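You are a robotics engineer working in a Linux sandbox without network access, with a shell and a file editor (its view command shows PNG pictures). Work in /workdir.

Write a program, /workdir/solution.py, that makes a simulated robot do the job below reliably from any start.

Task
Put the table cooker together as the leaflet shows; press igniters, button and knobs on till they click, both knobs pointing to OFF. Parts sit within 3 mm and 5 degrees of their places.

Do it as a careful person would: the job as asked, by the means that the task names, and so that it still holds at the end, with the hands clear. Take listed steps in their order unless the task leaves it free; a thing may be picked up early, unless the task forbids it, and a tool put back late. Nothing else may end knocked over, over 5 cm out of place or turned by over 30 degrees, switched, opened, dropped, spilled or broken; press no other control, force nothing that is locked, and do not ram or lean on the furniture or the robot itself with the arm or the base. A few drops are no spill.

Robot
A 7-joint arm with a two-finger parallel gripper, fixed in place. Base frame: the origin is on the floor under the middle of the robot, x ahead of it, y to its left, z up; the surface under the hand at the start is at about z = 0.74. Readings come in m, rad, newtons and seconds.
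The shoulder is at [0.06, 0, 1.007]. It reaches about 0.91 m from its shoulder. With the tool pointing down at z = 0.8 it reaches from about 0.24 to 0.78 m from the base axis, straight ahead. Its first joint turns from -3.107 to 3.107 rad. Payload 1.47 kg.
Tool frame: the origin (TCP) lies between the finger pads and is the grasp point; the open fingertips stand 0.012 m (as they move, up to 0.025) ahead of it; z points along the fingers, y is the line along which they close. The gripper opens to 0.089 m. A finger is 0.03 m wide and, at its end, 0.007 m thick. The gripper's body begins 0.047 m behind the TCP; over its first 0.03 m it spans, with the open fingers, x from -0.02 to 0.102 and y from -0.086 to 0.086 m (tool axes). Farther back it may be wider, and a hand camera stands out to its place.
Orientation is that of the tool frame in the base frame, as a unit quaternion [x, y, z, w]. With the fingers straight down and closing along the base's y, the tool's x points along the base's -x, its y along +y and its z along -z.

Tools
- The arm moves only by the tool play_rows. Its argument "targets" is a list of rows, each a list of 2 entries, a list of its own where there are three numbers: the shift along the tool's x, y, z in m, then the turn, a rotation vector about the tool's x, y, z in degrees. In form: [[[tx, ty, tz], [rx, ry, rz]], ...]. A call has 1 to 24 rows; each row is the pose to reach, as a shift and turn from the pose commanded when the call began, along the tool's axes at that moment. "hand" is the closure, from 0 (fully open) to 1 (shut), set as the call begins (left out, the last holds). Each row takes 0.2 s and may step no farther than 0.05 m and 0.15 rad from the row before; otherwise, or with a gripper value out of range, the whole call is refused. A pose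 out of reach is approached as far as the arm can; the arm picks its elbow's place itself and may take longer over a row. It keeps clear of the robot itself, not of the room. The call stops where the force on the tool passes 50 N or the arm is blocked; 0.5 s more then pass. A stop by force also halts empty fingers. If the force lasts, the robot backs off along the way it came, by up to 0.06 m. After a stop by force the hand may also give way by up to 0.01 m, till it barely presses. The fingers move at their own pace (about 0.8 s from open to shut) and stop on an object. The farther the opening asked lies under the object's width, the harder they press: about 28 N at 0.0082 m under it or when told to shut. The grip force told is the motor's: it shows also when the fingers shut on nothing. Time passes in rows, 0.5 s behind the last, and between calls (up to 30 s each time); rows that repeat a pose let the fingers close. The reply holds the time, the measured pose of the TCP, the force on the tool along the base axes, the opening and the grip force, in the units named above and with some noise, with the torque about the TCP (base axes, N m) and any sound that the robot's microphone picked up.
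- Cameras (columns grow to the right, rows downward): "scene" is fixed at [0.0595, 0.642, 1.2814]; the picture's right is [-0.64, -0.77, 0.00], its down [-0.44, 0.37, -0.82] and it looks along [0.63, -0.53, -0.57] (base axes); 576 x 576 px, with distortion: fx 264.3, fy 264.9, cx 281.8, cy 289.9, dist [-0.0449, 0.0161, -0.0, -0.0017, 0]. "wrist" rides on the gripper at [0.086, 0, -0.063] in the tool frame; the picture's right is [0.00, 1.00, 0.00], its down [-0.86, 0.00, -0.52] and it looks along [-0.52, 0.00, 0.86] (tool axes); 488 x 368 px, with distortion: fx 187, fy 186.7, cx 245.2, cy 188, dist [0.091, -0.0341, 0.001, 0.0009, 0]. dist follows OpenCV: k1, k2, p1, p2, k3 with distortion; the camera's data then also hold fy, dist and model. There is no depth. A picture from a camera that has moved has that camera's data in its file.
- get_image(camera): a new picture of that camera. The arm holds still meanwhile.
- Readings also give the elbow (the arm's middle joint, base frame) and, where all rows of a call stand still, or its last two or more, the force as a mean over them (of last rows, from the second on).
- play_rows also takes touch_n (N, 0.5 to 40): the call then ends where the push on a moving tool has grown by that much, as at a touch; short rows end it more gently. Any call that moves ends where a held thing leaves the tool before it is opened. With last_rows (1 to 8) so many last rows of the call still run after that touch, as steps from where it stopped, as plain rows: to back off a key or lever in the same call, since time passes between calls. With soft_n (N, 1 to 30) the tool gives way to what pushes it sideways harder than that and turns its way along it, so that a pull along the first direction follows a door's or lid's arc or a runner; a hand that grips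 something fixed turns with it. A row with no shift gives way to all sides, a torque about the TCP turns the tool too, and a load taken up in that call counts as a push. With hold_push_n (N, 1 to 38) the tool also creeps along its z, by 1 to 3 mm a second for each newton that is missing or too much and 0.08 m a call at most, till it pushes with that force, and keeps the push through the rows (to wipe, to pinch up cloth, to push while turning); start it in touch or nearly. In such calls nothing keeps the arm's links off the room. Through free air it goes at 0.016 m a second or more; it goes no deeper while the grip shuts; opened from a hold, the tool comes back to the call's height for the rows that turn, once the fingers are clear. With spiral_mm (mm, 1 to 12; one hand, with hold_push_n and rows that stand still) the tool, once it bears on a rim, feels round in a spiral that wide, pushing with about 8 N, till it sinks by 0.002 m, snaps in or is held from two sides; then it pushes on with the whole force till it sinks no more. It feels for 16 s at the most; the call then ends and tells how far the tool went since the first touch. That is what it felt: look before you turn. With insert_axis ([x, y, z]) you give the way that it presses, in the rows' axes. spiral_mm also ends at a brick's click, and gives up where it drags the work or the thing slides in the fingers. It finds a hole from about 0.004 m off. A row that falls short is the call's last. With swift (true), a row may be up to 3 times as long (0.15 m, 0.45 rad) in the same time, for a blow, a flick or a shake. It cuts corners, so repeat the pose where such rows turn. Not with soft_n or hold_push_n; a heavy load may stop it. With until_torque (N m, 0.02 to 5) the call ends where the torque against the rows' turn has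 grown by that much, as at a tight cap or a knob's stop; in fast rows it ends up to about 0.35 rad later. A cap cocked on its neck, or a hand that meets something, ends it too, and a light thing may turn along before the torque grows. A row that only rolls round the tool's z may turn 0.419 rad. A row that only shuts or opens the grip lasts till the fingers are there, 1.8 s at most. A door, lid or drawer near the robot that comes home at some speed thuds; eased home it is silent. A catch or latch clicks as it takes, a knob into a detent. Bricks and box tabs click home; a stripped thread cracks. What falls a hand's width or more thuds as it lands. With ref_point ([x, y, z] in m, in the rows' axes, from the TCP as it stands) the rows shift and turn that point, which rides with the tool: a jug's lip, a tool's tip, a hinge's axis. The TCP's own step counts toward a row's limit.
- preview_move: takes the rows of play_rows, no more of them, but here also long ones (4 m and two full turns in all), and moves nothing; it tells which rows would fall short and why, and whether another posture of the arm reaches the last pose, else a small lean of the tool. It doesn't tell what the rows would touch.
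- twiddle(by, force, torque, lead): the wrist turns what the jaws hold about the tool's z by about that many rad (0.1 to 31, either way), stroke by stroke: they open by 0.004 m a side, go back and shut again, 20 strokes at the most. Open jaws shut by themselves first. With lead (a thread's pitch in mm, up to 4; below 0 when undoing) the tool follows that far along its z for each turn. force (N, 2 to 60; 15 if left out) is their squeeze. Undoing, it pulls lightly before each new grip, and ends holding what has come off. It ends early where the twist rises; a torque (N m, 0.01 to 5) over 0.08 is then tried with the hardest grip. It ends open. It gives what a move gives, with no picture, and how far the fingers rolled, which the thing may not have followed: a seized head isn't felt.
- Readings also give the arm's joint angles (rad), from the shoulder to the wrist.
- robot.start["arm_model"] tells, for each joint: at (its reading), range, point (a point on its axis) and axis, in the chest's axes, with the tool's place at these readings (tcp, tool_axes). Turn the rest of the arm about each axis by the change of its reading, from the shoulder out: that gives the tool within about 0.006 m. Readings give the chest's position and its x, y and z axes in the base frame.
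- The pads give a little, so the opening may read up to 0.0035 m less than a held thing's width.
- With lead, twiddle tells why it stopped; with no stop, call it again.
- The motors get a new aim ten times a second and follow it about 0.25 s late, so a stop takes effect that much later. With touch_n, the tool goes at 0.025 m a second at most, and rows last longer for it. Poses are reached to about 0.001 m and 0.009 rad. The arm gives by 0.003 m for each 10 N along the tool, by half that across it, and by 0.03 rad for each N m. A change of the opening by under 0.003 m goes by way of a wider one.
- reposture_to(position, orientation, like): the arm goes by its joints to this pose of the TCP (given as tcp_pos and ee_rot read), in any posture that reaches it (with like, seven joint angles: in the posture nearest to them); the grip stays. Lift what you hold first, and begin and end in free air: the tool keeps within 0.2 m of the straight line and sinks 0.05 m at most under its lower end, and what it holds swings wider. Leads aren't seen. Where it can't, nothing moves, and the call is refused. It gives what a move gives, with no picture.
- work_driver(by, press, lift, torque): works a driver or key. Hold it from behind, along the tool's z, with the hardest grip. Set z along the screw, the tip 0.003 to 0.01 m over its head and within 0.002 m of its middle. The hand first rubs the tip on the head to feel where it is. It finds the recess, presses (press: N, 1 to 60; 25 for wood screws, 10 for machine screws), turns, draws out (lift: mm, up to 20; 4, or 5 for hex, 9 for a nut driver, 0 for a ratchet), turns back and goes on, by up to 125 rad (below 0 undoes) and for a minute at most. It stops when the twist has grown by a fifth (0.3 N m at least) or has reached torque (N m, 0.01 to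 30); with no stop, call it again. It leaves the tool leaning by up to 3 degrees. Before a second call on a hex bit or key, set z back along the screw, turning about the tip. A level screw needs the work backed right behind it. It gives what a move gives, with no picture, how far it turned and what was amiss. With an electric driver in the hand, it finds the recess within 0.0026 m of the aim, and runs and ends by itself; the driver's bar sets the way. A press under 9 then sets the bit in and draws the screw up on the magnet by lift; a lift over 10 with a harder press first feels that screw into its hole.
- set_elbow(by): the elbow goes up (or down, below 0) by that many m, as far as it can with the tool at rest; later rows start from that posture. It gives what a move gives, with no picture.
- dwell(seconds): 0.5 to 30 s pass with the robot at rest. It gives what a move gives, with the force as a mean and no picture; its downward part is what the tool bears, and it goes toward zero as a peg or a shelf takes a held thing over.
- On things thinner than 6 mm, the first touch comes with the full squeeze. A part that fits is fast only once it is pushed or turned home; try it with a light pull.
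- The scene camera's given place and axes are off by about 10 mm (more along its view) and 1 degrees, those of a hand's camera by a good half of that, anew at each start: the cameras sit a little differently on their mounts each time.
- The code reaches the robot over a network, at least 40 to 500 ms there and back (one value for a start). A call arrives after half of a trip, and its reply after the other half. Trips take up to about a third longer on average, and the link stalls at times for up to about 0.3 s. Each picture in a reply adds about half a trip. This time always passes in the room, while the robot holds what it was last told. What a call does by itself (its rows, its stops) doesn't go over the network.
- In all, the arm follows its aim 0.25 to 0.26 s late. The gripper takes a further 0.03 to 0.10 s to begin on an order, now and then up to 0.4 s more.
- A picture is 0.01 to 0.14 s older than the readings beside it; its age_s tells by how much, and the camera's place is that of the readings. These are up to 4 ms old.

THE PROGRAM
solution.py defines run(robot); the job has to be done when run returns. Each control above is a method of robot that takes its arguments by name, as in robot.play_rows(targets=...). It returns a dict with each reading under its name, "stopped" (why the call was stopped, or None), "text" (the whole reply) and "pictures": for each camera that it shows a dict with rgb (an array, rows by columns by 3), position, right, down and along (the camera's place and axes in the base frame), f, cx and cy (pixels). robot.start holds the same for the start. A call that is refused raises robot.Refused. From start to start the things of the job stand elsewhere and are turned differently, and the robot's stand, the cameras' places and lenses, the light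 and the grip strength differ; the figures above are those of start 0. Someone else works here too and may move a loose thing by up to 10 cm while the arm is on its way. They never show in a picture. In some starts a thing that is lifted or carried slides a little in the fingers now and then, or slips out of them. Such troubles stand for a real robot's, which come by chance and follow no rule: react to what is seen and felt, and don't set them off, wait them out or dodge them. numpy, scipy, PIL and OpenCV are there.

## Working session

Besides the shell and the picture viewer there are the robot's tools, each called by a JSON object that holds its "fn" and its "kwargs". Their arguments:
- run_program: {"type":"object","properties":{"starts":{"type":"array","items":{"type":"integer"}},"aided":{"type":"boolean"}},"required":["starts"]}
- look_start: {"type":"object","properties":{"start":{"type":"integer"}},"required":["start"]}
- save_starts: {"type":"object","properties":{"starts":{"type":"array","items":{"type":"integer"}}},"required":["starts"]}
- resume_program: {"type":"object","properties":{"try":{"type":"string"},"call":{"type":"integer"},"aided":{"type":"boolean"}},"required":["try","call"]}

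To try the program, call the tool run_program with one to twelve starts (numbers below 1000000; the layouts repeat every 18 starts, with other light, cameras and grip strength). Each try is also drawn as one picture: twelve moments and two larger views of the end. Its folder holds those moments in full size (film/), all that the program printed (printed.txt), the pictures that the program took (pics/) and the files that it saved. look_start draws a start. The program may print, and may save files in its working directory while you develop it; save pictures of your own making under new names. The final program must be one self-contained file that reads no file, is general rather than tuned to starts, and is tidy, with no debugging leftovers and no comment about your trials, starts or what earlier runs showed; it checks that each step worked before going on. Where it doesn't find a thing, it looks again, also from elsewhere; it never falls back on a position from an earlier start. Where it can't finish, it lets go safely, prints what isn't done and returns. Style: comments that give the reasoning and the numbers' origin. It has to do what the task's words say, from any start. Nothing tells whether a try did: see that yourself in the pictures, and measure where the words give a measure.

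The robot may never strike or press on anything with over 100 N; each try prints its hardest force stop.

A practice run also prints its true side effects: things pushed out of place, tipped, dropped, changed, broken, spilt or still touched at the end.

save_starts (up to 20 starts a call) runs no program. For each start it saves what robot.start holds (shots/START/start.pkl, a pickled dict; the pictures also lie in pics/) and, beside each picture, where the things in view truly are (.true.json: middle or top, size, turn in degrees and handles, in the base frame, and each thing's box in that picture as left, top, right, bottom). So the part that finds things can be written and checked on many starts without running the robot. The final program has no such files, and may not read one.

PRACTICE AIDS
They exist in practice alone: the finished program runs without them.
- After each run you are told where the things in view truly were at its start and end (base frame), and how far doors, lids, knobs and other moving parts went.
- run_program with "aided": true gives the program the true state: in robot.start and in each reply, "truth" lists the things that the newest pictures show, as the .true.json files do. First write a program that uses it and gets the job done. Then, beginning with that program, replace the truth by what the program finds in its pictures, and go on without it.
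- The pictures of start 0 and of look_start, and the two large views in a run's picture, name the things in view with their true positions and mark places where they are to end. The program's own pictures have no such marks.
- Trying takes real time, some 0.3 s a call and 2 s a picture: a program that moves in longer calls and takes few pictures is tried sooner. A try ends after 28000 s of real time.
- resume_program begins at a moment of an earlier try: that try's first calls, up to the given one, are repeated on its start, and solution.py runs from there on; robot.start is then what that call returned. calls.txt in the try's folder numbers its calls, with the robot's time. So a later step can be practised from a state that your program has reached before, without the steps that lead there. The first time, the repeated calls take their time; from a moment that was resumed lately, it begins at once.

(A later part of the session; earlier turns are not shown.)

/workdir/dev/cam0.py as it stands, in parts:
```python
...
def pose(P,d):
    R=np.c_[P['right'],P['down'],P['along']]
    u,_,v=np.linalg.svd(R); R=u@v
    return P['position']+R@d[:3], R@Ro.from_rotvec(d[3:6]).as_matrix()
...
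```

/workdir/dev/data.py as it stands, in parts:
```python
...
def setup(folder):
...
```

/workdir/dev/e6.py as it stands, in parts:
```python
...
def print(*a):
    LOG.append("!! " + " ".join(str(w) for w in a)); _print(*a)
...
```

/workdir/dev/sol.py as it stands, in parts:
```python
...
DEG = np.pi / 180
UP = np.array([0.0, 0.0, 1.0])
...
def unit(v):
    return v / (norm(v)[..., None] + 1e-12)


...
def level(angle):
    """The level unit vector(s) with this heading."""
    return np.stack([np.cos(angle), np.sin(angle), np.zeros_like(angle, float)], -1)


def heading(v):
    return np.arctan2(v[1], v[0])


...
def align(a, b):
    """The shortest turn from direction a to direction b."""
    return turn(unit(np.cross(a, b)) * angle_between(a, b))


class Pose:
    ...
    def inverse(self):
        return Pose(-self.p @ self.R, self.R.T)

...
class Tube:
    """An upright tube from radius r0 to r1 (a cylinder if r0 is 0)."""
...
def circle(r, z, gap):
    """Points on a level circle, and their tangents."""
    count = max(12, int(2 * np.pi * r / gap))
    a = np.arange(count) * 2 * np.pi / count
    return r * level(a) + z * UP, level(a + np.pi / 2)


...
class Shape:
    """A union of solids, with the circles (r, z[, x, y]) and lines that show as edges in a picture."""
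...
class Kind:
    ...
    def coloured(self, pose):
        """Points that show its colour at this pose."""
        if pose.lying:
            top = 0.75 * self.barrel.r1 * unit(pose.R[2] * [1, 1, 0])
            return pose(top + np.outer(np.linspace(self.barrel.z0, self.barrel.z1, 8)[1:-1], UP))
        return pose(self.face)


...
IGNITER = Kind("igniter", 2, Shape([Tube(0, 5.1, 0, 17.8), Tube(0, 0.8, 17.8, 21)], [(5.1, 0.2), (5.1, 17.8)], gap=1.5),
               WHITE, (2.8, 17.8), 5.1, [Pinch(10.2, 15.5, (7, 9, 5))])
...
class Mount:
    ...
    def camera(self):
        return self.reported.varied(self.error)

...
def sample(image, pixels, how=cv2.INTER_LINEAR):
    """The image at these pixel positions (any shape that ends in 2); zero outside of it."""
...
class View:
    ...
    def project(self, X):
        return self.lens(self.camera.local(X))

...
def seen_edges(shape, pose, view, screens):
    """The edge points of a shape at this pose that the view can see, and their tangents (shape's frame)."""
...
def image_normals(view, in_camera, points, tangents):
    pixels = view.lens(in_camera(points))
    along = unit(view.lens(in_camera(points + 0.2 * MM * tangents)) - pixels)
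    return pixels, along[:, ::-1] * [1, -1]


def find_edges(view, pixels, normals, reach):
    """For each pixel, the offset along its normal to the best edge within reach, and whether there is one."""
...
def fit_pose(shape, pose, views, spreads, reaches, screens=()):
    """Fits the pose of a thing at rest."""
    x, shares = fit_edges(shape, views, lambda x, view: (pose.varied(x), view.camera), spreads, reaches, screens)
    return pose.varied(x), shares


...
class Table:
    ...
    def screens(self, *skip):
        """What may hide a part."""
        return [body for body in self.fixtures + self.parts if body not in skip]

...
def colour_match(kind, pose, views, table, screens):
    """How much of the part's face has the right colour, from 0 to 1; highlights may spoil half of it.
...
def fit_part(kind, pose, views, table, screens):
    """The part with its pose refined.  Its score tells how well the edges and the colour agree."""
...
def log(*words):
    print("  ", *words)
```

{"fn": "run_program", "kwargs": {"starts": [120,132,137,126,127,128,129,130,131]}}

```text
start 120: the program ran to its end; ended at 670 s after 404 calls; force stops 0; side effects: none; picture: runs/026_start120/film.png
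truly, at the start (base frame, m): table cooker middle [0.505, 0.134, 0.774], turned -90.0 degrees; drip ring middle [0.621, 0.585, 0.754], turned 154.0 degrees; large burner body middle [0.729, 0.442, 0.753], turned -178.0 degrees; large flame crown middle [0.502, 0.543, 0.754], turned -87.0 degrees; large flame cap middle [0.467, 0.364, 0.754], turned -90.0 degrees; pan support middle [0.379, 0.496, 0.769], turned 14.0 degrees; drip ring middle [0.574, -0.318, 0.753], turned 167.0 degrees; small burner body middle [0.607, -0.07, 0.761], turned -90.0 degrees; small flame crown middle [0.317, -0.183, 0.753], turned 111.0 degrees; small flame cap middle [0.404, -0.179, 0.754], turned -57.0 degrees; pan support middle [0.4, -0.316, 0.765], turned -23.0 degrees; igniter middle [0.605, 0.43, 0.758], turned -3.0 degrees; gas knob middle [0.344, 0.366, 0.759], turned -108.0 degrees; igniter middle [0.315, 0.098, 0.75], turned 118.0 degrees; gas knob middle [0.761, -0.134, 0.751], turned -42.0 degrees; spark button middle [0.347, 0.204, 0.747], turned -120.0 degrees
truly, at the end (base frame, m): table cooker middle [0.505, 0.134, 0.774], turned -90.0 degrees; drip ring middle [0.52, 0.05, 0.795], turned 137.0 degrees; large burner body middle [0.519, 0.219, 0.799], turned 151.0 degrees; large flame crown middle [0.518, 0.219, 0.814], turned -102.0 degrees; large flame cap middle [0.519, 0.22, 0.82], turned -105.0 degrees; pan support middle [0.52, 0.219, 0.813], turned 0.0 degrees; drip ring middle [0.519, 0.22, 0.795], turned -133.0 degrees; small burner body middle [0.52, 0.049, 0.799], turned -45.0 degrees; small flame crown middle [0.52, 0.048, 0.814], turned 111.0 degrees; small flame cap middle [0.52, 0.049, 0.82], turned -27.0 degrees; pan support middle [0.52, 0.049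, 0.813], turned 0.0 degrees; gas knob middle [0.416, 0.219, 0.811], turned -90.0 degrees; gas knob middle [0.416, 0.049, 0.811], turned -90.0 degrees; spark button middle [0.416, 0.134, 0.808], turned -90.0 degrees; table cooker leaflet middle [0.792, 0.133, 0.873], turned -88.0 degrees; yellow prep board middle [0.495, -0.181, 0.747], turned -90.0 degrees
right gas knob: there is no clear way for the arm
The cooker is assembled.
calls 404 time 669.9 1221 cpu 185

start 132: the program ran to its end; ended at 532 s after 185 calls; force stops 0; side effects: none; picture: runs/026_start132/film.png
truly, at the start (base frame, m): table cooker middle [0.455, -0.166, 0.774], turned -90.0 degrees; drip ring middle [0.54, 0.199, 0.754], turned -90.0 degrees; large burner body middle [0.579, 0.038, 0.761], turned -87.0 degrees; large flame crown middle [0.72, 0.194, 0.746], turned -51.0 degrees; large flame cap middle [0.263, 0.069, 0.752], turned -162.0 degrees; pan support middle [0.354, 0.24, 0.769], turned 10.0 degrees; drip ring middle [0.531, -0.571, 0.754], turned 113.0 degrees; small burner body middle [0.751, -0.406, 0.753], turned -150.0 degrees; small flame crown middle [0.286, -0.27, 0.746], turned -98.0 degrees; small flame cap middle [0.272, -0.191, 0.746], turned 53.0 degrees; pan support middle [0.36, -0.531, 0.769], turned -78.0 degrees; igniter middle [0.507, 0.292, 0.745], turned -175.0 degrees; gas knob middle [0.405, 0.098, 0.759], turned -45.0 degrees; gas knob middle [0.469, -0.375, 0.759], turned 151.0 degrees; spark button middle [0.409, -0.407, 0.755], turned 109.0 degrees; green prep board middle [0.445, 0.149, 0.747], turned -90.0 degrees
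truly, at the end (base frame, m): table cooker middle [0.455, -0.166, 0.774], turned -90.0 degrees; large flame crown middle [0.72, 0.194, 0.746], turned -51.0 degrees; large flame cap middle [0.263, 0.069, 0.752], turned -162.0 degrees; pan support middle [0.354, 0.24, 0.769], turned 10.0 degrees; drip ring middle [0.531, -0.571, 0.754], turned 113.0 degrees; small burner body middle [0.751, -0.406, 0.753], turned -150.0 degrees; small flame crown middle [0.286, -0.27, 0.746], turned -98.0 degrees; small flame cap middle [0.272, -0.191, 0.746], turned 53.0 degrees; pan support middle [0.36, -0.531, 0.769], turned -78.0 degrees; igniter middle [0.46, -0.507, 0.753], turned -137.0 degrees; gas knob middle [0.405, 0.098, 0.759], turned -45.0 degrees; gas knob middle [0.469, -0.375, 0.759], turned 151.0 degrees; spark button middle [0.409, -0.407, 0.755], turned 109.0 degrees; yellow prep board middle [0.445, -0.481, 0.747], turned -90.0 degrees
No loose igniter is known; looking over the table again.
No loose igniter is known; looking over the table again.
No loose igniter is known; looking over the table again.
Stopping: no loose igniter is to be found
Not done: right igniter, left drip ring, right drip ring, large burner body, small burner body, large flame crown, small flame crown, large flame cap, small flame cap, left pan support, right pan support, left gas knob, right gas knob, spark button.
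calls 185 time 531.9 1513 cpu 672

start 137: the program ran to its end; ended at 711 s after 417 calls; force stops 0; side effects: none; picture: runs/026_start137/film.png
truly, at the start (base frame, m): table cooker middle [0.505, 0.234, 0.774], turned -90.0 degrees; drip ring middle [0.626, 0.605, 0.754], turned 124.0 degrees; large burner body middle [0.648, 0.482, 0.761], turned -106.0 degrees; large flame crown middle [0.553, 0.464, 0.754], turned -90.0 degrees; large flame cap middle [0.467, 0.464, 0.754], turned -90.0 degrees; pan support middle [0.401, 0.7, 0.765], turned 162.0 degrees; drip ring middle [0.675, -0.166, 0.754], turned -26.0 degrees; small burner body middle [0.598, -0.041, 0.761], turned 13.0 degrees; small flame crown middle [0.329, 0.196, 0.746], turned -167.0 degrees; small flame cap middle [0.54, -0.034, 0.754], turned 97.0 degrees; pan support middle [0.441, -0.15, 0.769], turned 177.0 degrees; igniter middle [0.525, 0.69, 0.745], turned -5.0 degrees; gas knob middle [0.322, 0.357, 0.751], turned -78.0 degrees; igniter middle [0.637, -0.068, 0.758], turned -95.0 degrees; gas knob middle [0.333, -0.188, 0.759], turned -120.0 degrees; spark button middle [0.343, 0.275, 0.747], turned 118.0 degrees
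truly, at the end (base frame, m): table cooker middle [0.505, 0.234, 0.774], turned -90.0 degrees; drip ring middle [0.518, 0.319, 0.795], turned 139.0 degrees; large burner body middle [0.519, 0.32, 0.799], turned -121.0 degrees; large flame crown middle [0.519, 0.32, 0.814], turned -105.0 degrees; large flame cap middle [0.519, 0.32, 0.82], turned -105.0 degrees; pan support middle [0.519, 0.319, 0.813], turned 90.0 degrees; drip ring middle [0.52, 0.15, 0.795], turned 4.0 degrees; small burner body middle [0.52, 0.15, 0.799], turned 29.0 degrees; small flame crown middle [0.52, 0.15, 0.814], turned 179.0 degrees; small flame cap middle [0.519, 0.15, 0.82], turned 112.0 degrees; pan support middle [0.52, 0.15, 0.813], turned -180.0 degrees; igniter middle [0.491, 0.149, 0.797], turned 68.0 degrees; gas knob middle [0.416, 0.319, 0.811], turned -90.0 degrees; igniter middle [0.491, 0.319, 0.797], turned -95.0 degrees; gas knob middle [0.416, 0.149, 0.811], turned -90.0 degrees; spark button middle [0.416, 0.234, 0.808], turned 148.0 degrees
The cooker is assembled.
calls 417 time 711.4 1279 cpu 212

start 126: the program ran to its end; ended at 662 s after 376 calls; force stops 0; side effects: none; picture: runs/026_start126/film.png
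truly, at the start (base frame, m): table cooker middle [0.555, 0.184, 0.774], turned -90.0 degrees; drip ring middle [0.637, 0.599, 0.754], turned 127.0 degrees; large burner body middle [0.753, 0.441, 0.753], turned 37.0 degrees; large flame crown middle [0.51, 0.428, 0.754], turned 52.0 degrees; large flame cap middle [0.369, 0.232, 0.746], turned 174.0 degrees; pan support middle [0.463, 0.567, 0.769], turned 97.0 degrees; drip ring middle [0.711, -0.159, 0.754], turned 173.0 degrees; small burner body middle [0.485, -0.141, 0.761], turned -30.0 degrees; small flame crown middle [0.365, -0.075, 0.753], turned 0.0 degrees; small flame cap middle [0.482, -0.033, 0.754], turned -180.0 degrees; pan support middle [0.495, -0.275, 0.765], turned 151.0 degrees; igniter middle [0.36, 0.165, 0.75], turned 179.0 degrees; gas knob middle [0.357, 0.407, 0.759], turned 166.0 degrees; igniter middle [0.406, 0.119, 0.75], turned -65.0 degrees; gas knob middle [0.359, 0.02, 0.751], turned 146.0 degrees; spark button middle [0.373, 0.091, 0.747], turned 6.0 degrees
truly, at the end (base frame, m): table cooker middle [0.555, 0.184, 0.774], turned -90.0 degrees; drip ring middle [0.57, 0.27, 0.795], turned 110.0 degrees; large burner body middle [0.57, 0.269, 0.799], turned 22.0 degrees; large flame crown middle [0.57, 0.269, 0.814], turned 37.0 degrees; large flame cap middle [0.571, 0.269, 0.82], turned 173.0 degrees; pan support middle [0.569, 0.269, 0.813], turned 0.0 degrees; drip ring middle [0.569, 0.099, 0.795], turned -172.0 degrees; small burner body middle [0.57, 0.099, 0.799], turned -1.0 degrees; small flame crown middle [0.57, 0.099, 0.814], turned 15.0 degrees; small flame cap middle [0.57, 0.099, 0.82], turned -105.0 degrees; pan support middle [0.57, 0.099, 0.813],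 turned -180.0 degrees; gas knob middle [0.466, 0.269, 0.811], turned -90.0 degrees; igniter middle [0.541, 0.269, 0.797], turned -65.0 degrees; gas knob middle [0.466, 0.099, 0.811], turned -90.0 degrees; spark button middle [0.466, 0.184, 0.808], turned 6.0 degrees; table cooker leaflet middle [0.838, 0.17, 0.873], turned -90.0 degrees
The cooker is assembled.
calls 376 time 662.3 1197 cpu 175

start 127: the program ran to its end; ended at 832 s after 409 calls; force stops 0; side effects: none; picture: runs/026_start127/film.png
truly, at the start (base frame, m): table cooker middle [0.455, 0.034, 0.774], turned -90.0 degrees; drip ring middle [0.54, 0.399, 0.754], turned -90.0 degrees; large burner body middle [0.505, 0.282, 0.761], turned 83.0 degrees; large flame crown middle [0.671, 0.39, 0.746], turned -124.0 degrees; large flame cap middle [0.417, 0.264, 0.754], turned -90.0 degrees; pan support middle [0.338, 0.464, 0.765], turned -22.0 degrees; drip ring middle [0.622, -0.334, 0.754], turned -125.0 degrees; small burner body middle [0.689, -0.217, 0.753], turned 68.0 degrees; small flame crown middle [0.466, -0.209, 0.754], turned 35.0 degrees; small flame cap middle [0.497, -0.387, 0.754], turned -56.0 degrees; pan support middle [0.328, -0.405, 0.765], turned -82.0 degrees; igniter middle [0.257, 0.171, 0.75], turned -17.0 degrees; gas knob middle [0.264, 0.218, 0.757], turned -130.0 degrees; igniter middle [0.243, -0.182, 0.75], turned 13.0 degrees; gas knob middle [0.282, -0.091, 0.751], turned -115.0 degrees; spark button middle [0.298, 0.078, 0.747], turned -173.0 degrees
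truly, at the end (base frame, m): table cooker middle [0.455, 0.034, 0.774], turned -90.0 degrees; drip ring middle [0.469, 0.119, 0.795], turned -120.0 degrees; large burner body middle [0.469, 0.119, 0.799], turned 66.0 degrees; large flame crown middle [0.469, 0.119, 0.814], turned -140.0 degrees; large flame cap middle [0.469, 0.119, 0.82], turned -120.0 degrees; pan support middle [0.469, 0.119, 0.813], turned -90.0 degrees; drip ring middle [0.47, -0.051, 0.795], turned -112.0 degrees; small burner body middle [0.469, -0.051, 0.799], turned 143.0 degrees; small flame crown middle [0.469, -0.051, 0.814], turned 65.0 degrees; small flame cap middle [0.469, -0.051, 0.82], turned -10.0 degrees; pan support middle [0.471, -0.051, 0.813], turned 0.0 degrees; gas knob middle [0.366, -0.051, 0.811], turned -89.0 degrees; igniter middle [0.441, -0.051, 0.797], turned 58.0 degrees; gas knob middle [0.366, 0.119, 0.811], turned -90.0 degrees; spark button middle [0.366, 0.034, 0.808], turned -172.0 degrees; yellow prep board middle [0.445, -0.281, 0.747], turned -90.0 degrees
right gas knob: the arm fell short of it
The cooker is assembled.
calls 409 time 831.8 1318 cpu 191

start 128: the program ran to its end; ended at 854 s after 443 calls; force stops 0; side effects: none; picture: runs/026_start128/film.png
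truly, at the start (base frame, m): table cooker middle [0.455, 0.134, 0.774], turned -90.0 degrees; drip ring middle [0.565, 0.591, 0.753], turned 148.0 degrees; large burner body middle [0.52, 0.439, 0.761], turned 94.0 degrees; large flame crown middle [0.722, 0.377, 0.746], turned -92.0 degrees; large flame cap middle [0.444, 0.397, 0.754], turned -36.0 degrees; pan support middle [0.333, 0.553, 0.769], turned 21.0 degrees; drip ring middle [0.596, -0.221, 0.754], turned -127.0 degrees; small burner body middle [0.379, -0.081, 0.761], turned 158.0 degrees; small flame crown middle [0.286, 0.212, 0.746], turned 95.0 degrees; small flame cap middle [0.286, -0.023, 0.746], turned 126.0 degrees; pan support middle [0.405, -0.267, 0.769], turned 71.0 degrees; igniter middle [0.378, 0.386, 0.758], turned 86.0 degrees; gas knob middle [0.248, 0.405, 0.751], turned 81.0 degrees; igniter middle [0.408, -0.145, 0.758], turned -113.0 degrees; gas knob middle [0.271, 0.085, 0.751], turned -160.0 degrees; spark button middle [0.484, -0.119, 0.755], turned 100.0 degrees
truly, at the end (base frame, m): table cooker middle [0.454, 0.134, 0.774], turned -90.0 degrees; drip ring middle [0.468, 0.218, 0.795], turned 88.0 degrees; large burner body middle [0.469, 0.219, 0.799], turned 77.0 degrees; large flame crown middle [0.469, 0.219, 0.814], turned -1.0 degrees; large flame cap middle [0.47, 0.218, 0.82], turned -52.0 degrees; pan support middle [0.47, 0.219, 0.813], turned 0.0 degrees; drip ring middle [0.47, 0.049, 0.795], turned -83.0 degrees; small burner body middle [0.47, 0.049, 0.799], turned 173.0 degrees; small flame crown middle [0.469, 0.049, 0.814], turned 79.0 degrees; small flame cap middle [0.469, 0.049, 0.82], turned 129.0 degrees; pan support middle [0.47, 0.049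, 0.813], turned -180.0 degrees; gas knob middle [0.366, 0.049, 0.811], turned -90.0 degrees; gas knob middle [0.365, 0.219, 0.811], turned -89.0 degrees; spark button middle [0.365, 0.134, 0.808], turned 145.0 degrees; table cooker leaflet middle [0.74, 0.095, 0.873], turned -87.0 degrees; yellow prep board middle [0.439, -0.185, 0.747], turned -90.0 degrees
right drip ring: it slipped out of the fingers
small flame cap: the fingers closed to 0 mm instead of 46 mm
right pan support: it slipped out of the fingers
The cooker is assembled.
calls 443 time 854.2 1458 cpu 234

start 129: the program ran to its end; ended at 757 s after 435 calls; force stops 0; side effects: none; picture: runs/026_start129/film.png
truly, at the start (base frame, m): table cooker middle [0.333, 0.381, 0.774], turned -45.0 degrees; drip ring middle [0.192, 0.73, 0.754], turned 31.0 degrees; large burner body middle [0.13, 0.353, 0.753], turned 22.0 degrees; large flame crown middle [0.139, 0.603, 0.754], turned -80.0 degrees; large flame cap middle [0.078, 0.527, 0.754], turned 71.0 degrees; pan support middle [-0.07, 0.632, 0.765], turned 28.0 degrees; drip ring middle [0.691, 0.163, 0.754], turned -90.0 degrees; small burner body middle [0.656, 0.305, 0.759], turned 92.0 degrees; small flame crown middle [0.556, 0.245, 0.754], turned 91.0 degrees; small flame cap middle [0.263, 0.202, 0.746], turned -180.0 degrees; pan support middle [0.539, 0.005, 0.765], turned -97.0 degrees; igniter middle [0.18, 0.281, 0.75], turned 157.0 degrees; gas knob middle [0.05, 0.429, 0.759], turned 27.0 degrees; igniter middle [0.215, 0.269, 0.75], turned 164.0 degrees; gas knob middle [0.47, 0.207, 0.759], turned -82.0 degrees; spark button middle [0.329, 0.109, 0.747], turned 58.0 degrees
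truly, at the end (base frame, m): table cooker middle [0.333, 0.381, 0.774], turned -45.0 degrees; drip ring middle [0.283, 0.452, 0.795], turned -59.0 degrees; large burner body middle [0.283, 0.452, 0.799], turned 9.0 degrees; large flame crown middle [0.283, 0.452, 0.814], turned -109.0 degrees; large flame cap middle [0.283, 0.451, 0.82], turned 40.0 degrees; pan support middle [0.284, 0.453, 0.813], turned -45.0 degrees; drip ring middle [0.403, 0.332, 0.795], turned -59.0 degrees; small burner body middle [0.404, 0.332, 0.799], turned 45.0 degrees; small flame crown middle [0.404, 0.332, 0.814], turned 108.0 degrees; small flame cap middle [0.404, 0.333, 0.82], turned -178.0 degrees; pan support middle [0.402, 0.332, 0.813], turned -45.0 degrees; igniter middle [0.383, 0.311, 0.797], turned 142.0 degrees; gas knob middle [0.21, 0.378, 0.811], turned -45.0 degrees; gas knob middle [0.33, 0.258, 0.811], turned -45.0 degrees; spark button middle [0.27, 0.318, 0.808], turned 88.0 degrees; yellow prep board middle [0.549, 0.151, 0.747], turned -45.0 degrees
The cooker is assembled.
calls 435 time 756.7 1319 cpu 192

start 130: the program ran to its end; ended at 673 s after 402 calls; force stops 0; side effects: none; picture: runs/026_start130/film.png
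truly, at the start (base frame, m): table cooker middle [0.555, 0.084, 0.774], turned -90.0 degrees; drip ring middle [0.739, 0.435, 0.752], turned 42.0 degrees; large burner body middle [0.662, 0.313, 0.761], turned 90.0 degrees; large flame crown middle [0.384, 0.077, 0.746], turned -167.0 degrees; large flame cap middle [0.517, 0.314, 0.754], turned -90.0 degrees; pan support middle [0.397, 0.519, 0.765], turned 77.0 degrees; drip ring middle [0.647, -0.367, 0.754], turned 104.0 degrees; small burner body middle [0.696, -0.258, 0.761], turned -116.0 degrees; small flame crown middle [0.596, -0.223, 0.754], turned -107.0 degrees; small flame cap middle [0.522, -0.156, 0.754], turned -61.0 degrees; pan support middle [0.461, -0.353, 0.769], turned -13.0 degrees; igniter middle [0.544, 0.48, 0.758], turned -107.0 degrees; gas knob middle [0.441, 0.29, 0.759], turned -60.0 degrees; igniter middle [0.401, -0.067, 0.75], turned 130.0 degrees; gas knob middle [0.441, -0.147, 0.759], turned -73.0 degrees; spark button middle [0.36, -0.035, 0.747], turned 160.0 degrees
truly, at the end (base frame, m): table cooker middle [0.555, 0.084, 0.774], turned -90.0 degrees; drip ring middle [0.569, 0.17, 0.795], turned 11.0 degrees; large burner body middle [0.57, 0.17, 0.799], turned 75.0 degrees; large flame crown middle [0.57, 0.17, 0.814], turned -167.0 degrees; large flame cap middle [0.57, 0.169, 0.82], turned -115.0 degrees; pan support middle [0.57, 0.169, 0.813], turned 0.0 degrees; drip ring middle [0.57, -0.002, 0.795], turned 133.0 degrees; small burner body middle [0.57, -0.001, 0.799], turned -102.0 degrees; small flame crown middle [0.57, -0.001, 0.814], turned -76.0 degrees; small flame cap middle [0.57, -0.001, 0.82], turned -46.0 degrees; pan support middle [0.571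, -0.001, 0.813], turned 0.0 degrees; igniter middle [0.541, -0.001, 0.797], turned -153.0 degrees; gas knob middle [0.466, 0.169, 0.811], turned -90.0 degrees; gas knob middle [0.466, -0.001, 0.811], turned -90.0 degrees; spark button middle [0.466, 0.084, 0.808], turned 174.0 degrees; table cooker leaflet middle [0.85, 0.117, 0.873], turned -90.0 degrees
The cooker is assembled.
calls 402 time 672.9 1214 cpu 176

start 131: the program ran to its end; ended at 722 s after 380 calls; force stops 0; side effects: none; picture: runs/026_start131/film.png
truly, at the start (base frame, m): table cooker middle [0.505, 0.134, 0.774], turned -90.0 degrees; drip ring middle [0.567, 0.607, 0.752], turned 164.0 degrees; large burner body middle [0.609, 0.408, 0.761], turned -60.0 degrees; large flame crown middle [0.353, 0.57, 0.754], turned -2.0 degrees; large flame cap middle [0.623, 0.485, 0.754], turned -178.0 degrees; pan support middle [0.341, 0.422, 0.769], turned -51.0 degrees; drip ring middle [0.68, -0.232, 0.753], turned 75.0 degrees; small burner body middle [0.543, -0.122, 0.761], turned 129.0 degrees; small flame crown middle [0.562, -0.29, 0.754], turned 21.0 degrees; small flame cap middle [0.467, -0.096, 0.754], turned -90.0 degrees; pan support middle [0.444, -0.314, 0.765], turned 85.0 degrees; igniter middle [0.36, 0.163, 0.75], turned 78.0 degrees; gas knob middle [0.315, 0.214, 0.751], turned 111.0 degrees; igniter middle [0.576, -0.212, 0.758], turned 57.0 degrees; gas knob middle [0.322, 0.08, 0.751], turned -127.0 degrees; spark button middle [0.357, -0.004, 0.747], turned 166.0 degrees
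truly, at the end (base frame, m): table cooker middle [0.505, 0.134, 0.774], turned -90.0 degrees; drip ring middle [0.519, 0.219, 0.795], turned 103.0 degrees; large burner body middle [0.52, 0.219, 0.799], turned -60.0 degrees; large flame crown middle [0.521, 0.219, 0.814], turned -33.0 degrees; large flame cap middle [0.52, 0.219, 0.82], turned 169.0 degrees; pan support middle [0.52, 0.219, 0.813], turned -90.0 degrees; drip ring middle [0.52, 0.049, 0.795], turned 106.0 degrees; small burner body middle [0.52, 0.049, 0.799], turned 144.0 degrees; small flame crown middle [0.52, 0.049, 0.814], turned 51.0 degrees; small flame cap middle [0.52, 0.049, 0.82], turned -75.0 degrees; pan support middle [0.52, 0.049, 0.813], turned 90.0 degrees; igniter middle [0.491, 0.219, 0.797], turned 78.0 degrees; gas knob middle [0.416, 0.219, 0.811], turned -90.0 degrees; gas knob middle [0.416, 0.049, 0.811], turned -90.0 degrees; spark button middle [0.416, 0.134, 0.808], turned -179.0 degrees; yellow prep board middle [0.495, -0.181, 0.747], turned -90.0 degrees
The cooker is assembled.
calls 380 time 721.4 1246 cpu 171
```

```bash
cd /workdir/runs; cut -c1-260 026_start132/log.txt | sed -n 1,60p; for r in 120 127 128; do echo == $r; grep -B6 -A6 '^!! [a-z]' 026_start$r/log.txt | cut -c1-200; done
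```

```text
[3 p1 t10] untwist [ 0.3 -0.6 -0.5  2.4 -0.3  1.3  0.3]
[4 p1 t11] untwisted [-0.4 -0.5 -0.   2.4 -0.   1.2  0. ]
[40 p18 t132] fallen [([0.385, -0.371, 0.758], 0, -75, np.float64(0.59))]
[40 p18 t132] left igniter direct R 0.53 tilt 0 lean 0 0 roll 0.5 -0.2 [ 0.442 -0.081  0.785]
[42 p19 t145] hover [ 0.1 -0.   0.1] 0 0.59 0.64 3
[46 p19 t152] grip 10.3 10.2 [-0.3  0.2 -0.2] [-0.2, -0.5, -0.1]
[50 p20 t159] in hand [0.56 0.39] [-0.2 -0.3  0. ] [-0.1 -1.1 -0. ] 0.4
[50 p20 t159] cooker [-0.8  0.4  0. ] 0.63
[55 p20 t164] over [ 0.7 -0.7 -0.1] [-0.3  0.1  0.3]
[56 p20 t166] touch 8.4 drop 0.0 False
[57 p20 t169] spiral [ 0.1 -0.  -0.1] True stopped in row 4: it sank and bears again, or is held from t
[61 p21 t173] seated [-0.7  0.5  0. ] [ 0. -0. -0.] [0.54 0.56 0.58] 
[67 p24 t184] fallen [([0.506, 0.291, 0.744], 90, 93, np.float64(0.44))]
[67 p24 t184] right igniter halt R 0.58 tilt 90 lean 10 10 roll 2.1 0.0 [ 0.465 -0.514  0.752]
[69 p25 t203] hover [-0.4  1.5 -0.1] 90 0.44 0.46 1
[72 p25 t209] grip 10.2 10.2 [-0.6 -0.4 -0.4] [0.4, 0.9, 0.7]
[76 p26 t217] in hand [0.66 0.49] [-0.3  0.2  0. ] [-0.   2.  -0.1] 0.4
[78 p26 t224] set down -0.1 0
[88 p29 t240] fallen [([0.46, -0.507, 0.752], 90, 119, np.float64(0.28))]
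!! No loose igniter is known; looking over the table again.
[115 p41 t319] fallen []
[121 p44 t338] fallen [([0.46, -0.507, 0.752], 90, 131, np.float64(0.29))]
[127 p47 t356] fallen [([0.54, -0.619, 0.772], 28, 30, np.float64(0.3))]
!! No loose igniter is known; looking over the table again.
[151 p59 t431] fallen []
!! No loose igniter is known; looking over the table again.
[178 p71 t507] fallen [([0.46, -0.507, 0.752], 90, 128, np.float64(0.31))]
[184 p74 t524] fallen []
!! Stopping: no loose igniter is to be found
!! Not done: right igniter, left drip ring, right drip ring, large burner body, small burner body, large flame crown, small flame crown, large flame cap, small flame cap, left pan support, right pan support, left gas knob, right gas knob, spark button.
== 120
[319 p59 t517] touch 0.6 drop 0.0 True
[323 p60 t520] seated [-0.3 -0.   0. ] [-0.   0.   1.7] [0.64 0.64 0.64] 1.5
[329 p63 t530] fallen [([0.761, -0.134, 0.75], 0, -133, np.float64(0.64))]
[329 p63 t530] right gas knob direct R 0.77 tilt 0 lean 40 40 roll -1.1 0.2 [0.416 0.049 0.8  ]
[331 p64 t543] hover [-0.1  0.1  0. ] 0 0.64 0.64 3
[338 p64 t551] grip 11.9 11.2 [-0.3 -0.4 -0.3] [-0.6, 0.5, 0.1]
!! right gas knob: there is no clear way for the arm
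[342 p64 t565] set down -0.0 0.0
[346 p64 t572] untwist [-0.9  0.8  1.9  2.   2.4 -1.5 -2.3]
[347 p64 t577] untwisted [ 0.3 -0.5  0.   2.4  0.   1.2 -0. ]
[353 p67 t586] fallen [([0.488, -0.147, 0.758], 0, 22, np.float64(0.59))]
[353 p67 t586] right gas knob direct R 0.51 tilt 0 lean 0 0 roll 0.0 0.1 [0.416 0.049 0.8  ]
[355 p68 t597] hover [-0.1 -0.1  0.1] 0 0.59 0.6 3
== 127
[341 p67 t709] short: ach, approached as far as the arm can: row 5 (row 5: the arm would meet the robot's body; short by 0.004 m and 0.0 rad) joints all
[342 p67 t710] short: ach, approached as far as the arm can: row 1 (row 1: the arm would meet the robot's body; short by 0.014 m and 0.0 rad) joints all
[343 p67 t711] short: ach, approached as far as the arm can: row 1 (row 1: the arm would meet the robot's body; short by 0.015 m and 0.0 rad) joints all
[344 p67 t712] short: ach, approached as far as the arm can: row 1 (row 1: the arm would meet the robot's body; short by 0.015 m and 0.0 rad) joints all
[345 p67 t713] short: ach, approached as far as the arm can: row 1 (row 1: the arm would meet the robot's body; short by 0.014 m and 0.0 rad) joints all
[345 p67 t713] short by [  4.4   4.1 -13.3] 
!! right gas knob: the arm fell short of it
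[346 p67 t715] right gas knob direct R 0.35 tilt 27 lean 10 20 roll 0.1 -1.7 [ 0.366 -0.051  0.799]
[350 p68 t724] hover [0.  0.3 0.3] 28 0.62 0.51 3
[358 p68 t736] grip 29.8 29.4 [-0.1  0.  -0.4] [0.1, -0.5, 0.7]
[362 p69 t742] in hand [0.68 0.52] [-0.6  0.  -0. ] [-0.1 -0.1  0. ] 0.6
[362 p69 t742] cooker [-0.  -0.8  0. ] 0.67
[367 p69 t748] over [ 0.5 -0.4 -1.1] [-0.   0.3 -0.2]
== 128
[111 p29 t256] touch 8.5 drop 8.0 False
[115 p30 t260] seated [ 0.4 -1.2  0.1] [-0.  0. -0.] [0.7  0.78 0.78] 
[115 p30 t260] right drip ring direct R 0.64 tilt 0 lean 0 0 roll -0.1 -0.0 [0.47  0.049 0.789]
[117 p31 t275] hover [-0.2 -0.1  0.4] 0 0.68 0.67 3
[121 p31 t282] grip 24.9 25.5 [ 0.   0.2 -0.1] [0.0, -0.5, -1.0]
[125 p31 t287] stop: stopped in row 1: the held thing left the tool; the commanded pose is now the measured one
!! right drip ring: it slipped out of the fingers
[125 p31 t287] lost at [ 0.596 -0.221  0.804] 0.0
[132 p34 t298] fallen [([0.596, -0.214, 0.755], 1, 74, np.float64(0.72))]
[132 p34 t298] right drip ring direct R 0.63 tilt 1 lean 1 0 roll 0.3 0.0 [0.47  0.049 0.789]
[134 p35 t324] hover [0.1 0.1 0.1] 1 0.72 0.71 3
[138 p35 t330] grip 25.2 25.5 [ 0.4 -0.5 -0.8] [0.2, 0.4, 0.0]
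[142 p36 t337] in hand [0.87 0.71] [-0.1  0.1 -0. ] [ 0.5 -0.2 -0. ] 0.5
--
[257 p52 t519] seated [ 0.6 -0.6  0. ] [-0.  0. -0.] [0.66 0.64 0.62] 
[257 p52 t519] small flame cap direct R 0.29 tilt 0 lean 20 20 roll -1.3 -1.0 [0.47  0.049 0.814]
[258 p52 t527] untwist [-0.2 -0.6  0.4  2.4  0.2  1.3 -0.2]
[259 p52 t528] untwisted [ 0.3 -0.5  0.   2.4  0.   1.2 -0. ]
[261 p53 t532] hover [-0.   0.2 -0. ] 0 0.81 0.86 3
[267 p53 t541] grip 0.0 45.6 [-0.   0.1  0.2] [-0.2, 0.6, 0.0]
!! small flame cap: the fingers closed to 0 mm instead of 46 mm
[277 p56 t555] small flame cap direct R 0.28 tilt 0 lean 0 0 roll 0.1 0.1 [0.47  0.049 0.814]
[279 p57 t568] hover [-0.   0.1  0. ] 0 0.86 0.82 3
[284 p57 t576] grip 45.5 45.6 [0.4 0.3 0. ] [-0.1, -0.4, -0.2]
[288 p58 t581] in hand [0.74 0.57] [-0.3 -0.  -0.2] [-0.2 -0.6 -0. ] 0.4
[288 p58 t581] cooker [-0.1 -0.3  0. ] 0.92
[293 p58 t586] over [-0.  -0.5  0. ] [-0.   0.2 -0. ]
--
[316 p61 t622] touch 0.6 drop 0.0 False
[320 p62 t626] seated [ 0.7 -0.3  0.1] [-0.  0.  0.] [0.76 0.77 0.77] 
[320 p62 t626] right pan support direct R 0.49 tilt 0 lean 0 0 roll -0.3 0.1 [0.47  0.049 0.792]
[322 p63 t632] hover [-0.5  0.1 -0.7] 0 0.67 0.73 3
[327 p63 t640] grip 5.9 5.6 [-0.3 -0.5  0.3] [-0.1, -0.4, 0.6]
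[330 p63 t646] stop: stopped in row 12: the held thing left the tool; the commanded pose is now the measured one
!! right pan support: it slipped out of the fingers
[330 p63 t646] lost at [0.458 0.003 0.863] 0.0
[337 p66 t656] fallen [([0.518, -0.152, 0.768], 0, 110, np.float64(0.67))]
[344 p69 t688] cooker [-0.5 -0.2  0. ] 0.89
[344 p69 t688] review right drip ring 3
[344 p69 t688] seated [-0.  -0.3  0.3] [-0.  0. -0.] [0.81 0.81 0.81] 
[344 p69 t688] review small burner body 0
```

```bash
cd /workdir/dev; export OMP_NUM_THREADS=1 OPENBLAS_NUM_THREADS=1; cat > /tmp/a5.py <<'E'
from data import *
d,mount,W,table,T=setup('/workdir/runs/026_start132')
kind=IGNITER; screens=table.screens(); I=[]
print(table.z, [b.pose.p for b in table.boards], table.grey)
R=align(UP,level(128*DEG)); pose=Pose(np.array([0.46,-0.507,table.z+0.0131])-0.0105*R[:,2],R)
for idx in ((26,27,28),(41,42,43),(68,69,70)):
    V=[W[i] for i in idx]
    p=fit_part(kind,pose,V,table,screens)
    print(idx,np.round(p.middle,4),round(p.pose.tilt/DEG),round(heading(p.pose.axis)/DEG),round(p.score,2),'col',round(colour_match(kind,p.pose,V,table,screens),2), np.round(fit_pose(kind.shape,p.pose,V,[1e-5]*6,(1,),screens)[1].T,2).tolist(),[round(v.grain,2) for v in V])
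    for v in V:
        print('    ',np.round(np.median(sample(v.shades,v.project(kind.coloured(p.pose))),0)-table.grey,2))
        u=v.project(p.middle); size=24; z=6
        im=v.rgb[...,::-1].copy()
        im=cv2.resize(cv2.getRectSubPix(im,(2*size,2*size),tuple(u.tolist())),None,fx=z,fy=z,interpolation=cv2.INTER_CUBIC)
        pts,tan,_=seen_edges(kind.shape,p.pose,v,screens); px,n=image_normals(v,v.camera.inverse()@p.pose,pts,tan); o,g=find_edges(v,px,n,1.0)
        for q,ok in zip(px,g&(np.abs(o)<0.75)): cv2.circle(im,tuple(np.round((q-u+size)*z).astype(int).tolist()),1,(0,160,0) if ok else (0,0,255),-1)
        I.append(im)
cv2.imwrite('/workdir/view/a.png',np.vstack([np.hstack(I[k:k+3]) for k in (0,3,6)]))
E
PYTHONPATH=.:$PYTHONPATH timeout 560 python3 /tmp/a5.py
```

```text
0.7390515604570518 [array([0.44412074, 0.14919384, 0.73905097]), array([ 0.44573241, -0.48135712,  0.73905116])] [5.1167965  0.01582179 0.04783666]
(26, 27, 28) [ 0.4605 -0.507   0.7522] 90 129 0.25 col 0.51 [[0.2, 0.46, 0.44], [1.0, 1.0, 1.0]] [2.49, 2.47, 3.14]
     [0.14 0.02 0.03]
     [0.28 0.   0.01]
     [0.18 0.01 0.02]
(41, 42, 43) [ 0.4601 -0.5073  0.7522] 90 126 0.25 col 0.54 [[0.37, 0.39, 0.32], [1.0, 1.0, 1.0]] [2.41, 2.56, 3.02]
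     [0.14 0.01 0.03]
     [0.31 0.01 0.01]
     [0.06 0.01 0.02]
(68, 69, 70) [ 0.4603 -0.5073  0.7522] 90 125 0.28 col 0.56 [[0.27, 0.53, 0.38], [1.0, 1.0, 1.0]] [2.53, 2.46, 3.13]
     [0.21 0.01 0.03]
     [0.24 0.   0.01]
     [0.16 0.01 0.02]
```

View /workdir/view/a.png

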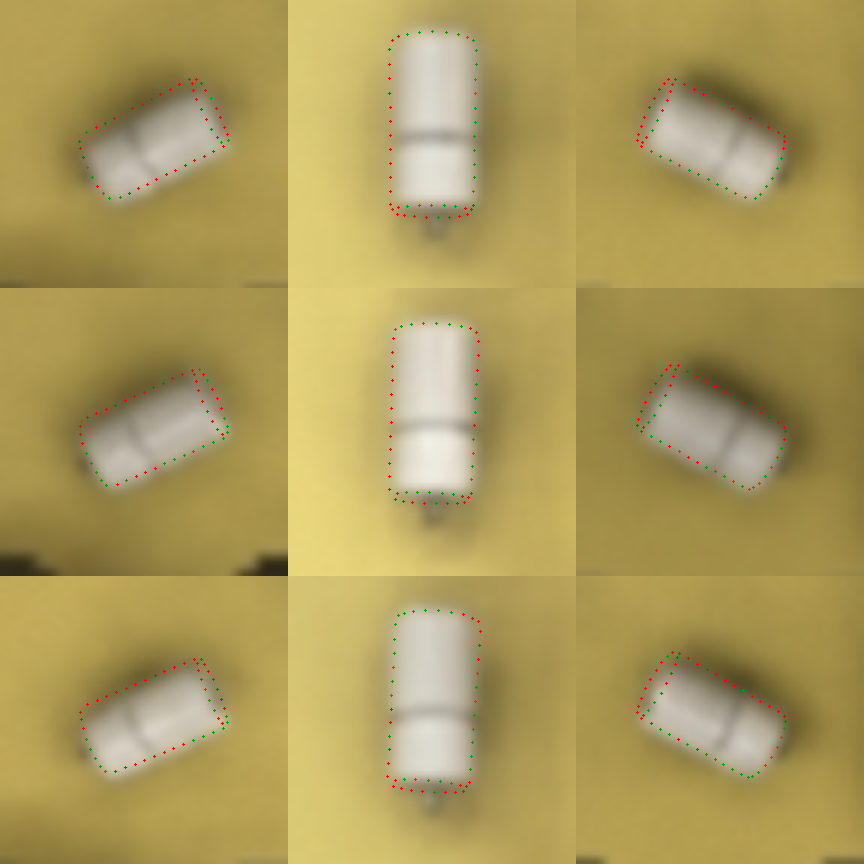

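```bash
cd /workdir/dev; export OMP_NUM_THREADS=1 OPENBLAS_NUM_THREADS=1; cat > /tmp/a6.py <<'E'
from data import *
import re,gc
cases=[]
for run in ('026_start132','026_start137','019_start78','019_start83','018_start65','017_start60','026_start126','026_start130','026_start127','026_start129'):
    d,mount,W,table,T=setup('/workdir/runs/'+run)
    L=open('/workdir/runs/'+run+'/log.txt').read().splitlines()
    for i,l in enumerate(L):
        m=re.match(r'\[\d+ p(\d+) t\d+\] fallen \[\(\[(.*?)\], (\d+), (-?\d+), np.float64\((.*?)\)',l)
        if m and i+1<len(L) and ('igniter' in L[i+1]) and float(m[5])>0.27:
            p=int(m[1]); mid=np.array(eval(m[2])); tilt,h=int(m[3])*DEG,int(m[4])*DEG
            R=align(UP,unit(np.sin(tilt)*level(h)+np.cos(tilt)*UP)); V=W[p-3:p]
            cases.append((run,p,Pose(mid-0.0105*R[:,2],R),V,table,float(m[5])))
            for v in V: v.picture=None
    del d,W; gc.collect()
import sol
def variant(r,z0,z1,flank):
    sh=Shape([Tube(0,flank,0,17.8),Tube(0,0.8,17.8,21)],[(r,z0),(r,z1)],gap=1.5); return sh
base=IGNITER.shape
for run,p,pose,V,table,s in cases:
    out=[]
    IGNITER.shape=base; part=fit_part(IGNITER,pose,V,table,table.screens()); col=colour_match(IGNITER,part.pose,V,table,table.screens())
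    for args in ((5.1,0.2,17.8,5.1),(4.9,0.2,17.8,4.9),(4.7,0.2,17.8,4.7),(4.5,0.2,17.8,4.5),(4.7,0.4,17.6,4.7),(5.1,0.2,17.8,4.7)):
        sh=variant(*args)
        out.append(fit_pose(sh,part.pose,V,[0.004,0.004,0.0002,0.002,0.002,0.1 if pose.lying else 1e-5],(3,2,1.5,1),table.screens())[1][:,0].mean())
    print(run[4:],p,round(pose.tilt/DEG),s,'col',round(col,2),np.round(out,2),'grain',round(V[1].grain,1),flush=True)
E
PYTHONPATH=.:$PYTHONPATH timeout 570 python3 /tmp/a6.py
```

```text
Traceback (most recent call last):
  File "/tmp/a6.py", line 21, in <module>
    IGNITER.shape=base; part=fit_part(IGNITER,pose,V,table,table.screens()); col=colour_match(IGNITER,part.pose,V,table,table.screens())
                             ~~~~~~~~^^^^^^^^^^^^^^^^^^^^^^^^^^^^^^^^^^^^^^
  File "/workdir/dev/sol.py", line 1452, in fit_part
    pose, shares = refine(pose, rests_flat(kind, pose, table, screens))
                   ~~~~~~^^^^^^^^^^^^^^^^^^^^^^^^^^^^^^^^^^^^^^^^^^^^^^
  File "/workdir/dev/sol.py", line 1446, in refine
    return fit_pose(kind.shape, pose, views, spreads, (3, 2, 1.5, 1), screens)
  File "/workdir/dev/sol.py", line 696, in fit_pose
    x, shares = fit_edges(shape, views, lambda x, view: (pose.varied(x), view.camera), spreads, reaches, screens)
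                ~~~~~~~~~^^^^^^^^^^^^^^^^^^^^^^^^^^^^^^^^^^^^^^^^^^^^^^^^^^^^^^^^^^^^^^^^^^^^^^^^^^^^^^^^^^^^^^^^
  File "/workdir/dev/sol.py", line 673, in fit_edges
    points, tangents, visible = seen_edges(shape, view.camera @ relative, view, screens)
                                ~~~~~~~~~~^^^^^^^^^^^^^^^^^^^^^^^^^^^^^^^^^^^^^^^^^^^^^^
  File "/workdir/dev/sol.py", line 624, in seen_edges
    keep = view.within(view.project(world))
                       ~~~~~~~~~~~~^^^^^^^
  File "/workdir/dev/sol.py", line 553, in project
    return self.lens(self.camera.local(X))
           ~~~~~~~~~^^^^^^^^^^^^^^^^^^^^^^
  File "/workdir/dev/sol.py", line 544, in lens
    k1, k2, p1, p2, k3 = c.get("dist", np.zeros(5))
                         ^^^^^
AttributeError: 'NoneType' object has no attribute 'get'
```

```bash
cd /workdir/dev; export OMP_NUM_THREADS=1 OPENBLAS_NUM_THREADS=1; sed -i '/v.picture=None/d' /tmp/a6.py; PYTHONPATH=.:$PYTHONPATH timeout 570 python3 /tmp/a6.py
```

```text
start132 18 0 0.59 col 0.84 [0.73 0.7  0.56 0.43 0.53 0.7 ] grain 3.1
start132 24 90 0.44 col 0.7 [0.53 0.53 0.49 0.46 0.47 0.43] grain 2.1
start132 29 90 0.28 col 0.51 [0.36 0.36 0.4  0.4  0.37 0.35] grain 2.5
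start132 47 28 0.3 col 0.97 [0.33 0.31 0.29 0.29 0.32 0.32] grain 1.5
start137 18 0 0.61 col 0.8 [0.73 0.75 0.6  0.5  0.64 0.73] grain 2.5
start137 24 90 0.59 col 0.71 [0.74 0.76 0.77 0.67 0.66 0.73] grain 3.0
start137 29 90 0.45 col 0.65 [0.59 0.62 0.69 0.69 0.71 0.62] grain 1.9
start137 34 0 0.59 col 0.93 [0.66 0.63 0.43 0.4  0.45 0.62] grain 2.9
start78 18 0 0.71 col 0.92 [0.76 0.75 0.65 0.53 0.62 0.73] grain 2.9
start78 24 90 0.58 col 0.78 [0.7  0.74 0.73 0.6  0.66 0.65] grain 2.0
start78 29 90 0.42 col 0.72 [0.49 0.54 0.58 0.58 0.59 0.48] grain 2.3
start78 34 0 0.78 col 0.99 [0.81 0.76 0.59 0.48 0.58 0.76] grain 2.6
start83 18 0 0.57 col 0.74 [0.68 0.71 0.64 0.46 0.62 0.67] grain 2.5
start83 24 90 0.62 col 0.69 [0.78 0.85 0.88 0.77 0.78 0.78] grain 3.0
start83 29 90 0.52 col 0.61 [0.56 0.62 0.66 0.67 0.68 0.64] grain 2.0
start83 35 0 0.74 col 0.94 [0.85 0.8  0.56 0.5  0.54 0.74] grain 3.0
start65 18 0 0.52 col 0.76 [0.65 0.65 0.63 0.46 0.64 0.64] grain 2.4
start65 26 0 0.76 col 0.96 [0.8  0.71 0.61 0.53 0.59 0.79] grain 2.8
start65 44 42 0.34 col 0.5 [0.38 0.39 0.31 0.27 0.33 0.38] grain 2.2
start65 51 90 0.55 col 0.6 [0.76 0.81 0.84 0.81 0.77 0.75] grain 2.9
start65 56 90 0.46 col 0.69 [0.57 0.57 0.61 0.65 0.69 0.57] grain 1.8
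start65 61 0 0.68 col 0.92 [0.75 0.66 0.48 0.52 0.52 0.69] grain 3.0
start65 69 90 0.78 col 0.98 [0.83 0.84 0.74 0.61 0.7  0.71] grain 2.5
start65 75 0 0.77 col 0.94 [0.86 0.84 0.75 0.5  0.74 0.82] grain 3.0
start60 18 0 0.7 col 0.9 [0.81 0.77 0.64 0.51 0.67 0.78] grain 3.0
start60 26 0 0.59 col 0.96 [0.67 0.56 0.4  0.35 0.42 0.58] grain 2.4
start60 32 107 0.45 col 0.76 [0.55 0.56 0.58 0.49 0.56 0.54] grain 2.0
start60 38 90 0.35 col 0.57 [0.49 0.51 0.54 0.53 0.49 0.5 ] grain 2.4
start60 43 90 0.43 col 0.76 [0.49 0.48 0.53 0.56 0.52 0.5 ] grain 1.8
start60 49 0 0.68 col 0.97 [0.72 0.58 0.47 0.43 0.47 0.61] grain 2.4
start126 18 0 0.65 col 0.91 [0.76 0.78 0.65 0.46 0.6  0.73] grain 2.8
start126 24 0 0.59 col 0.92 [0.64 0.69 0.64 0.57 0.65 0.7 ] grain 2.9
start130 18 0 0.79 col 0.99 [0.85 0.82 0.72 0.55 0.69 0.81] grain 2.5
start130 24 0 0.59 col 0.88 [0.68 0.64 0.43 0.36 0.43 0.63] grain 2.0
start127 18 0 0.55 col 0.96 [0.59 0.59 0.54 0.36 0.49 0.6 ] grain 2.9
start127 24 0 0.67 col 0.97 [0.71 0.71 0.57 0.47 0.58 0.69] grain 2.7
start129 18 0 0.67 col 0.96 [0.71 0.72 0.56 0.43 0.58 0.68] grain 2.5
start129 24 0 0.56 col 0.96 [0.62 0.59 0.53 0.37 0.56 0.6 ] grain 2.7
```

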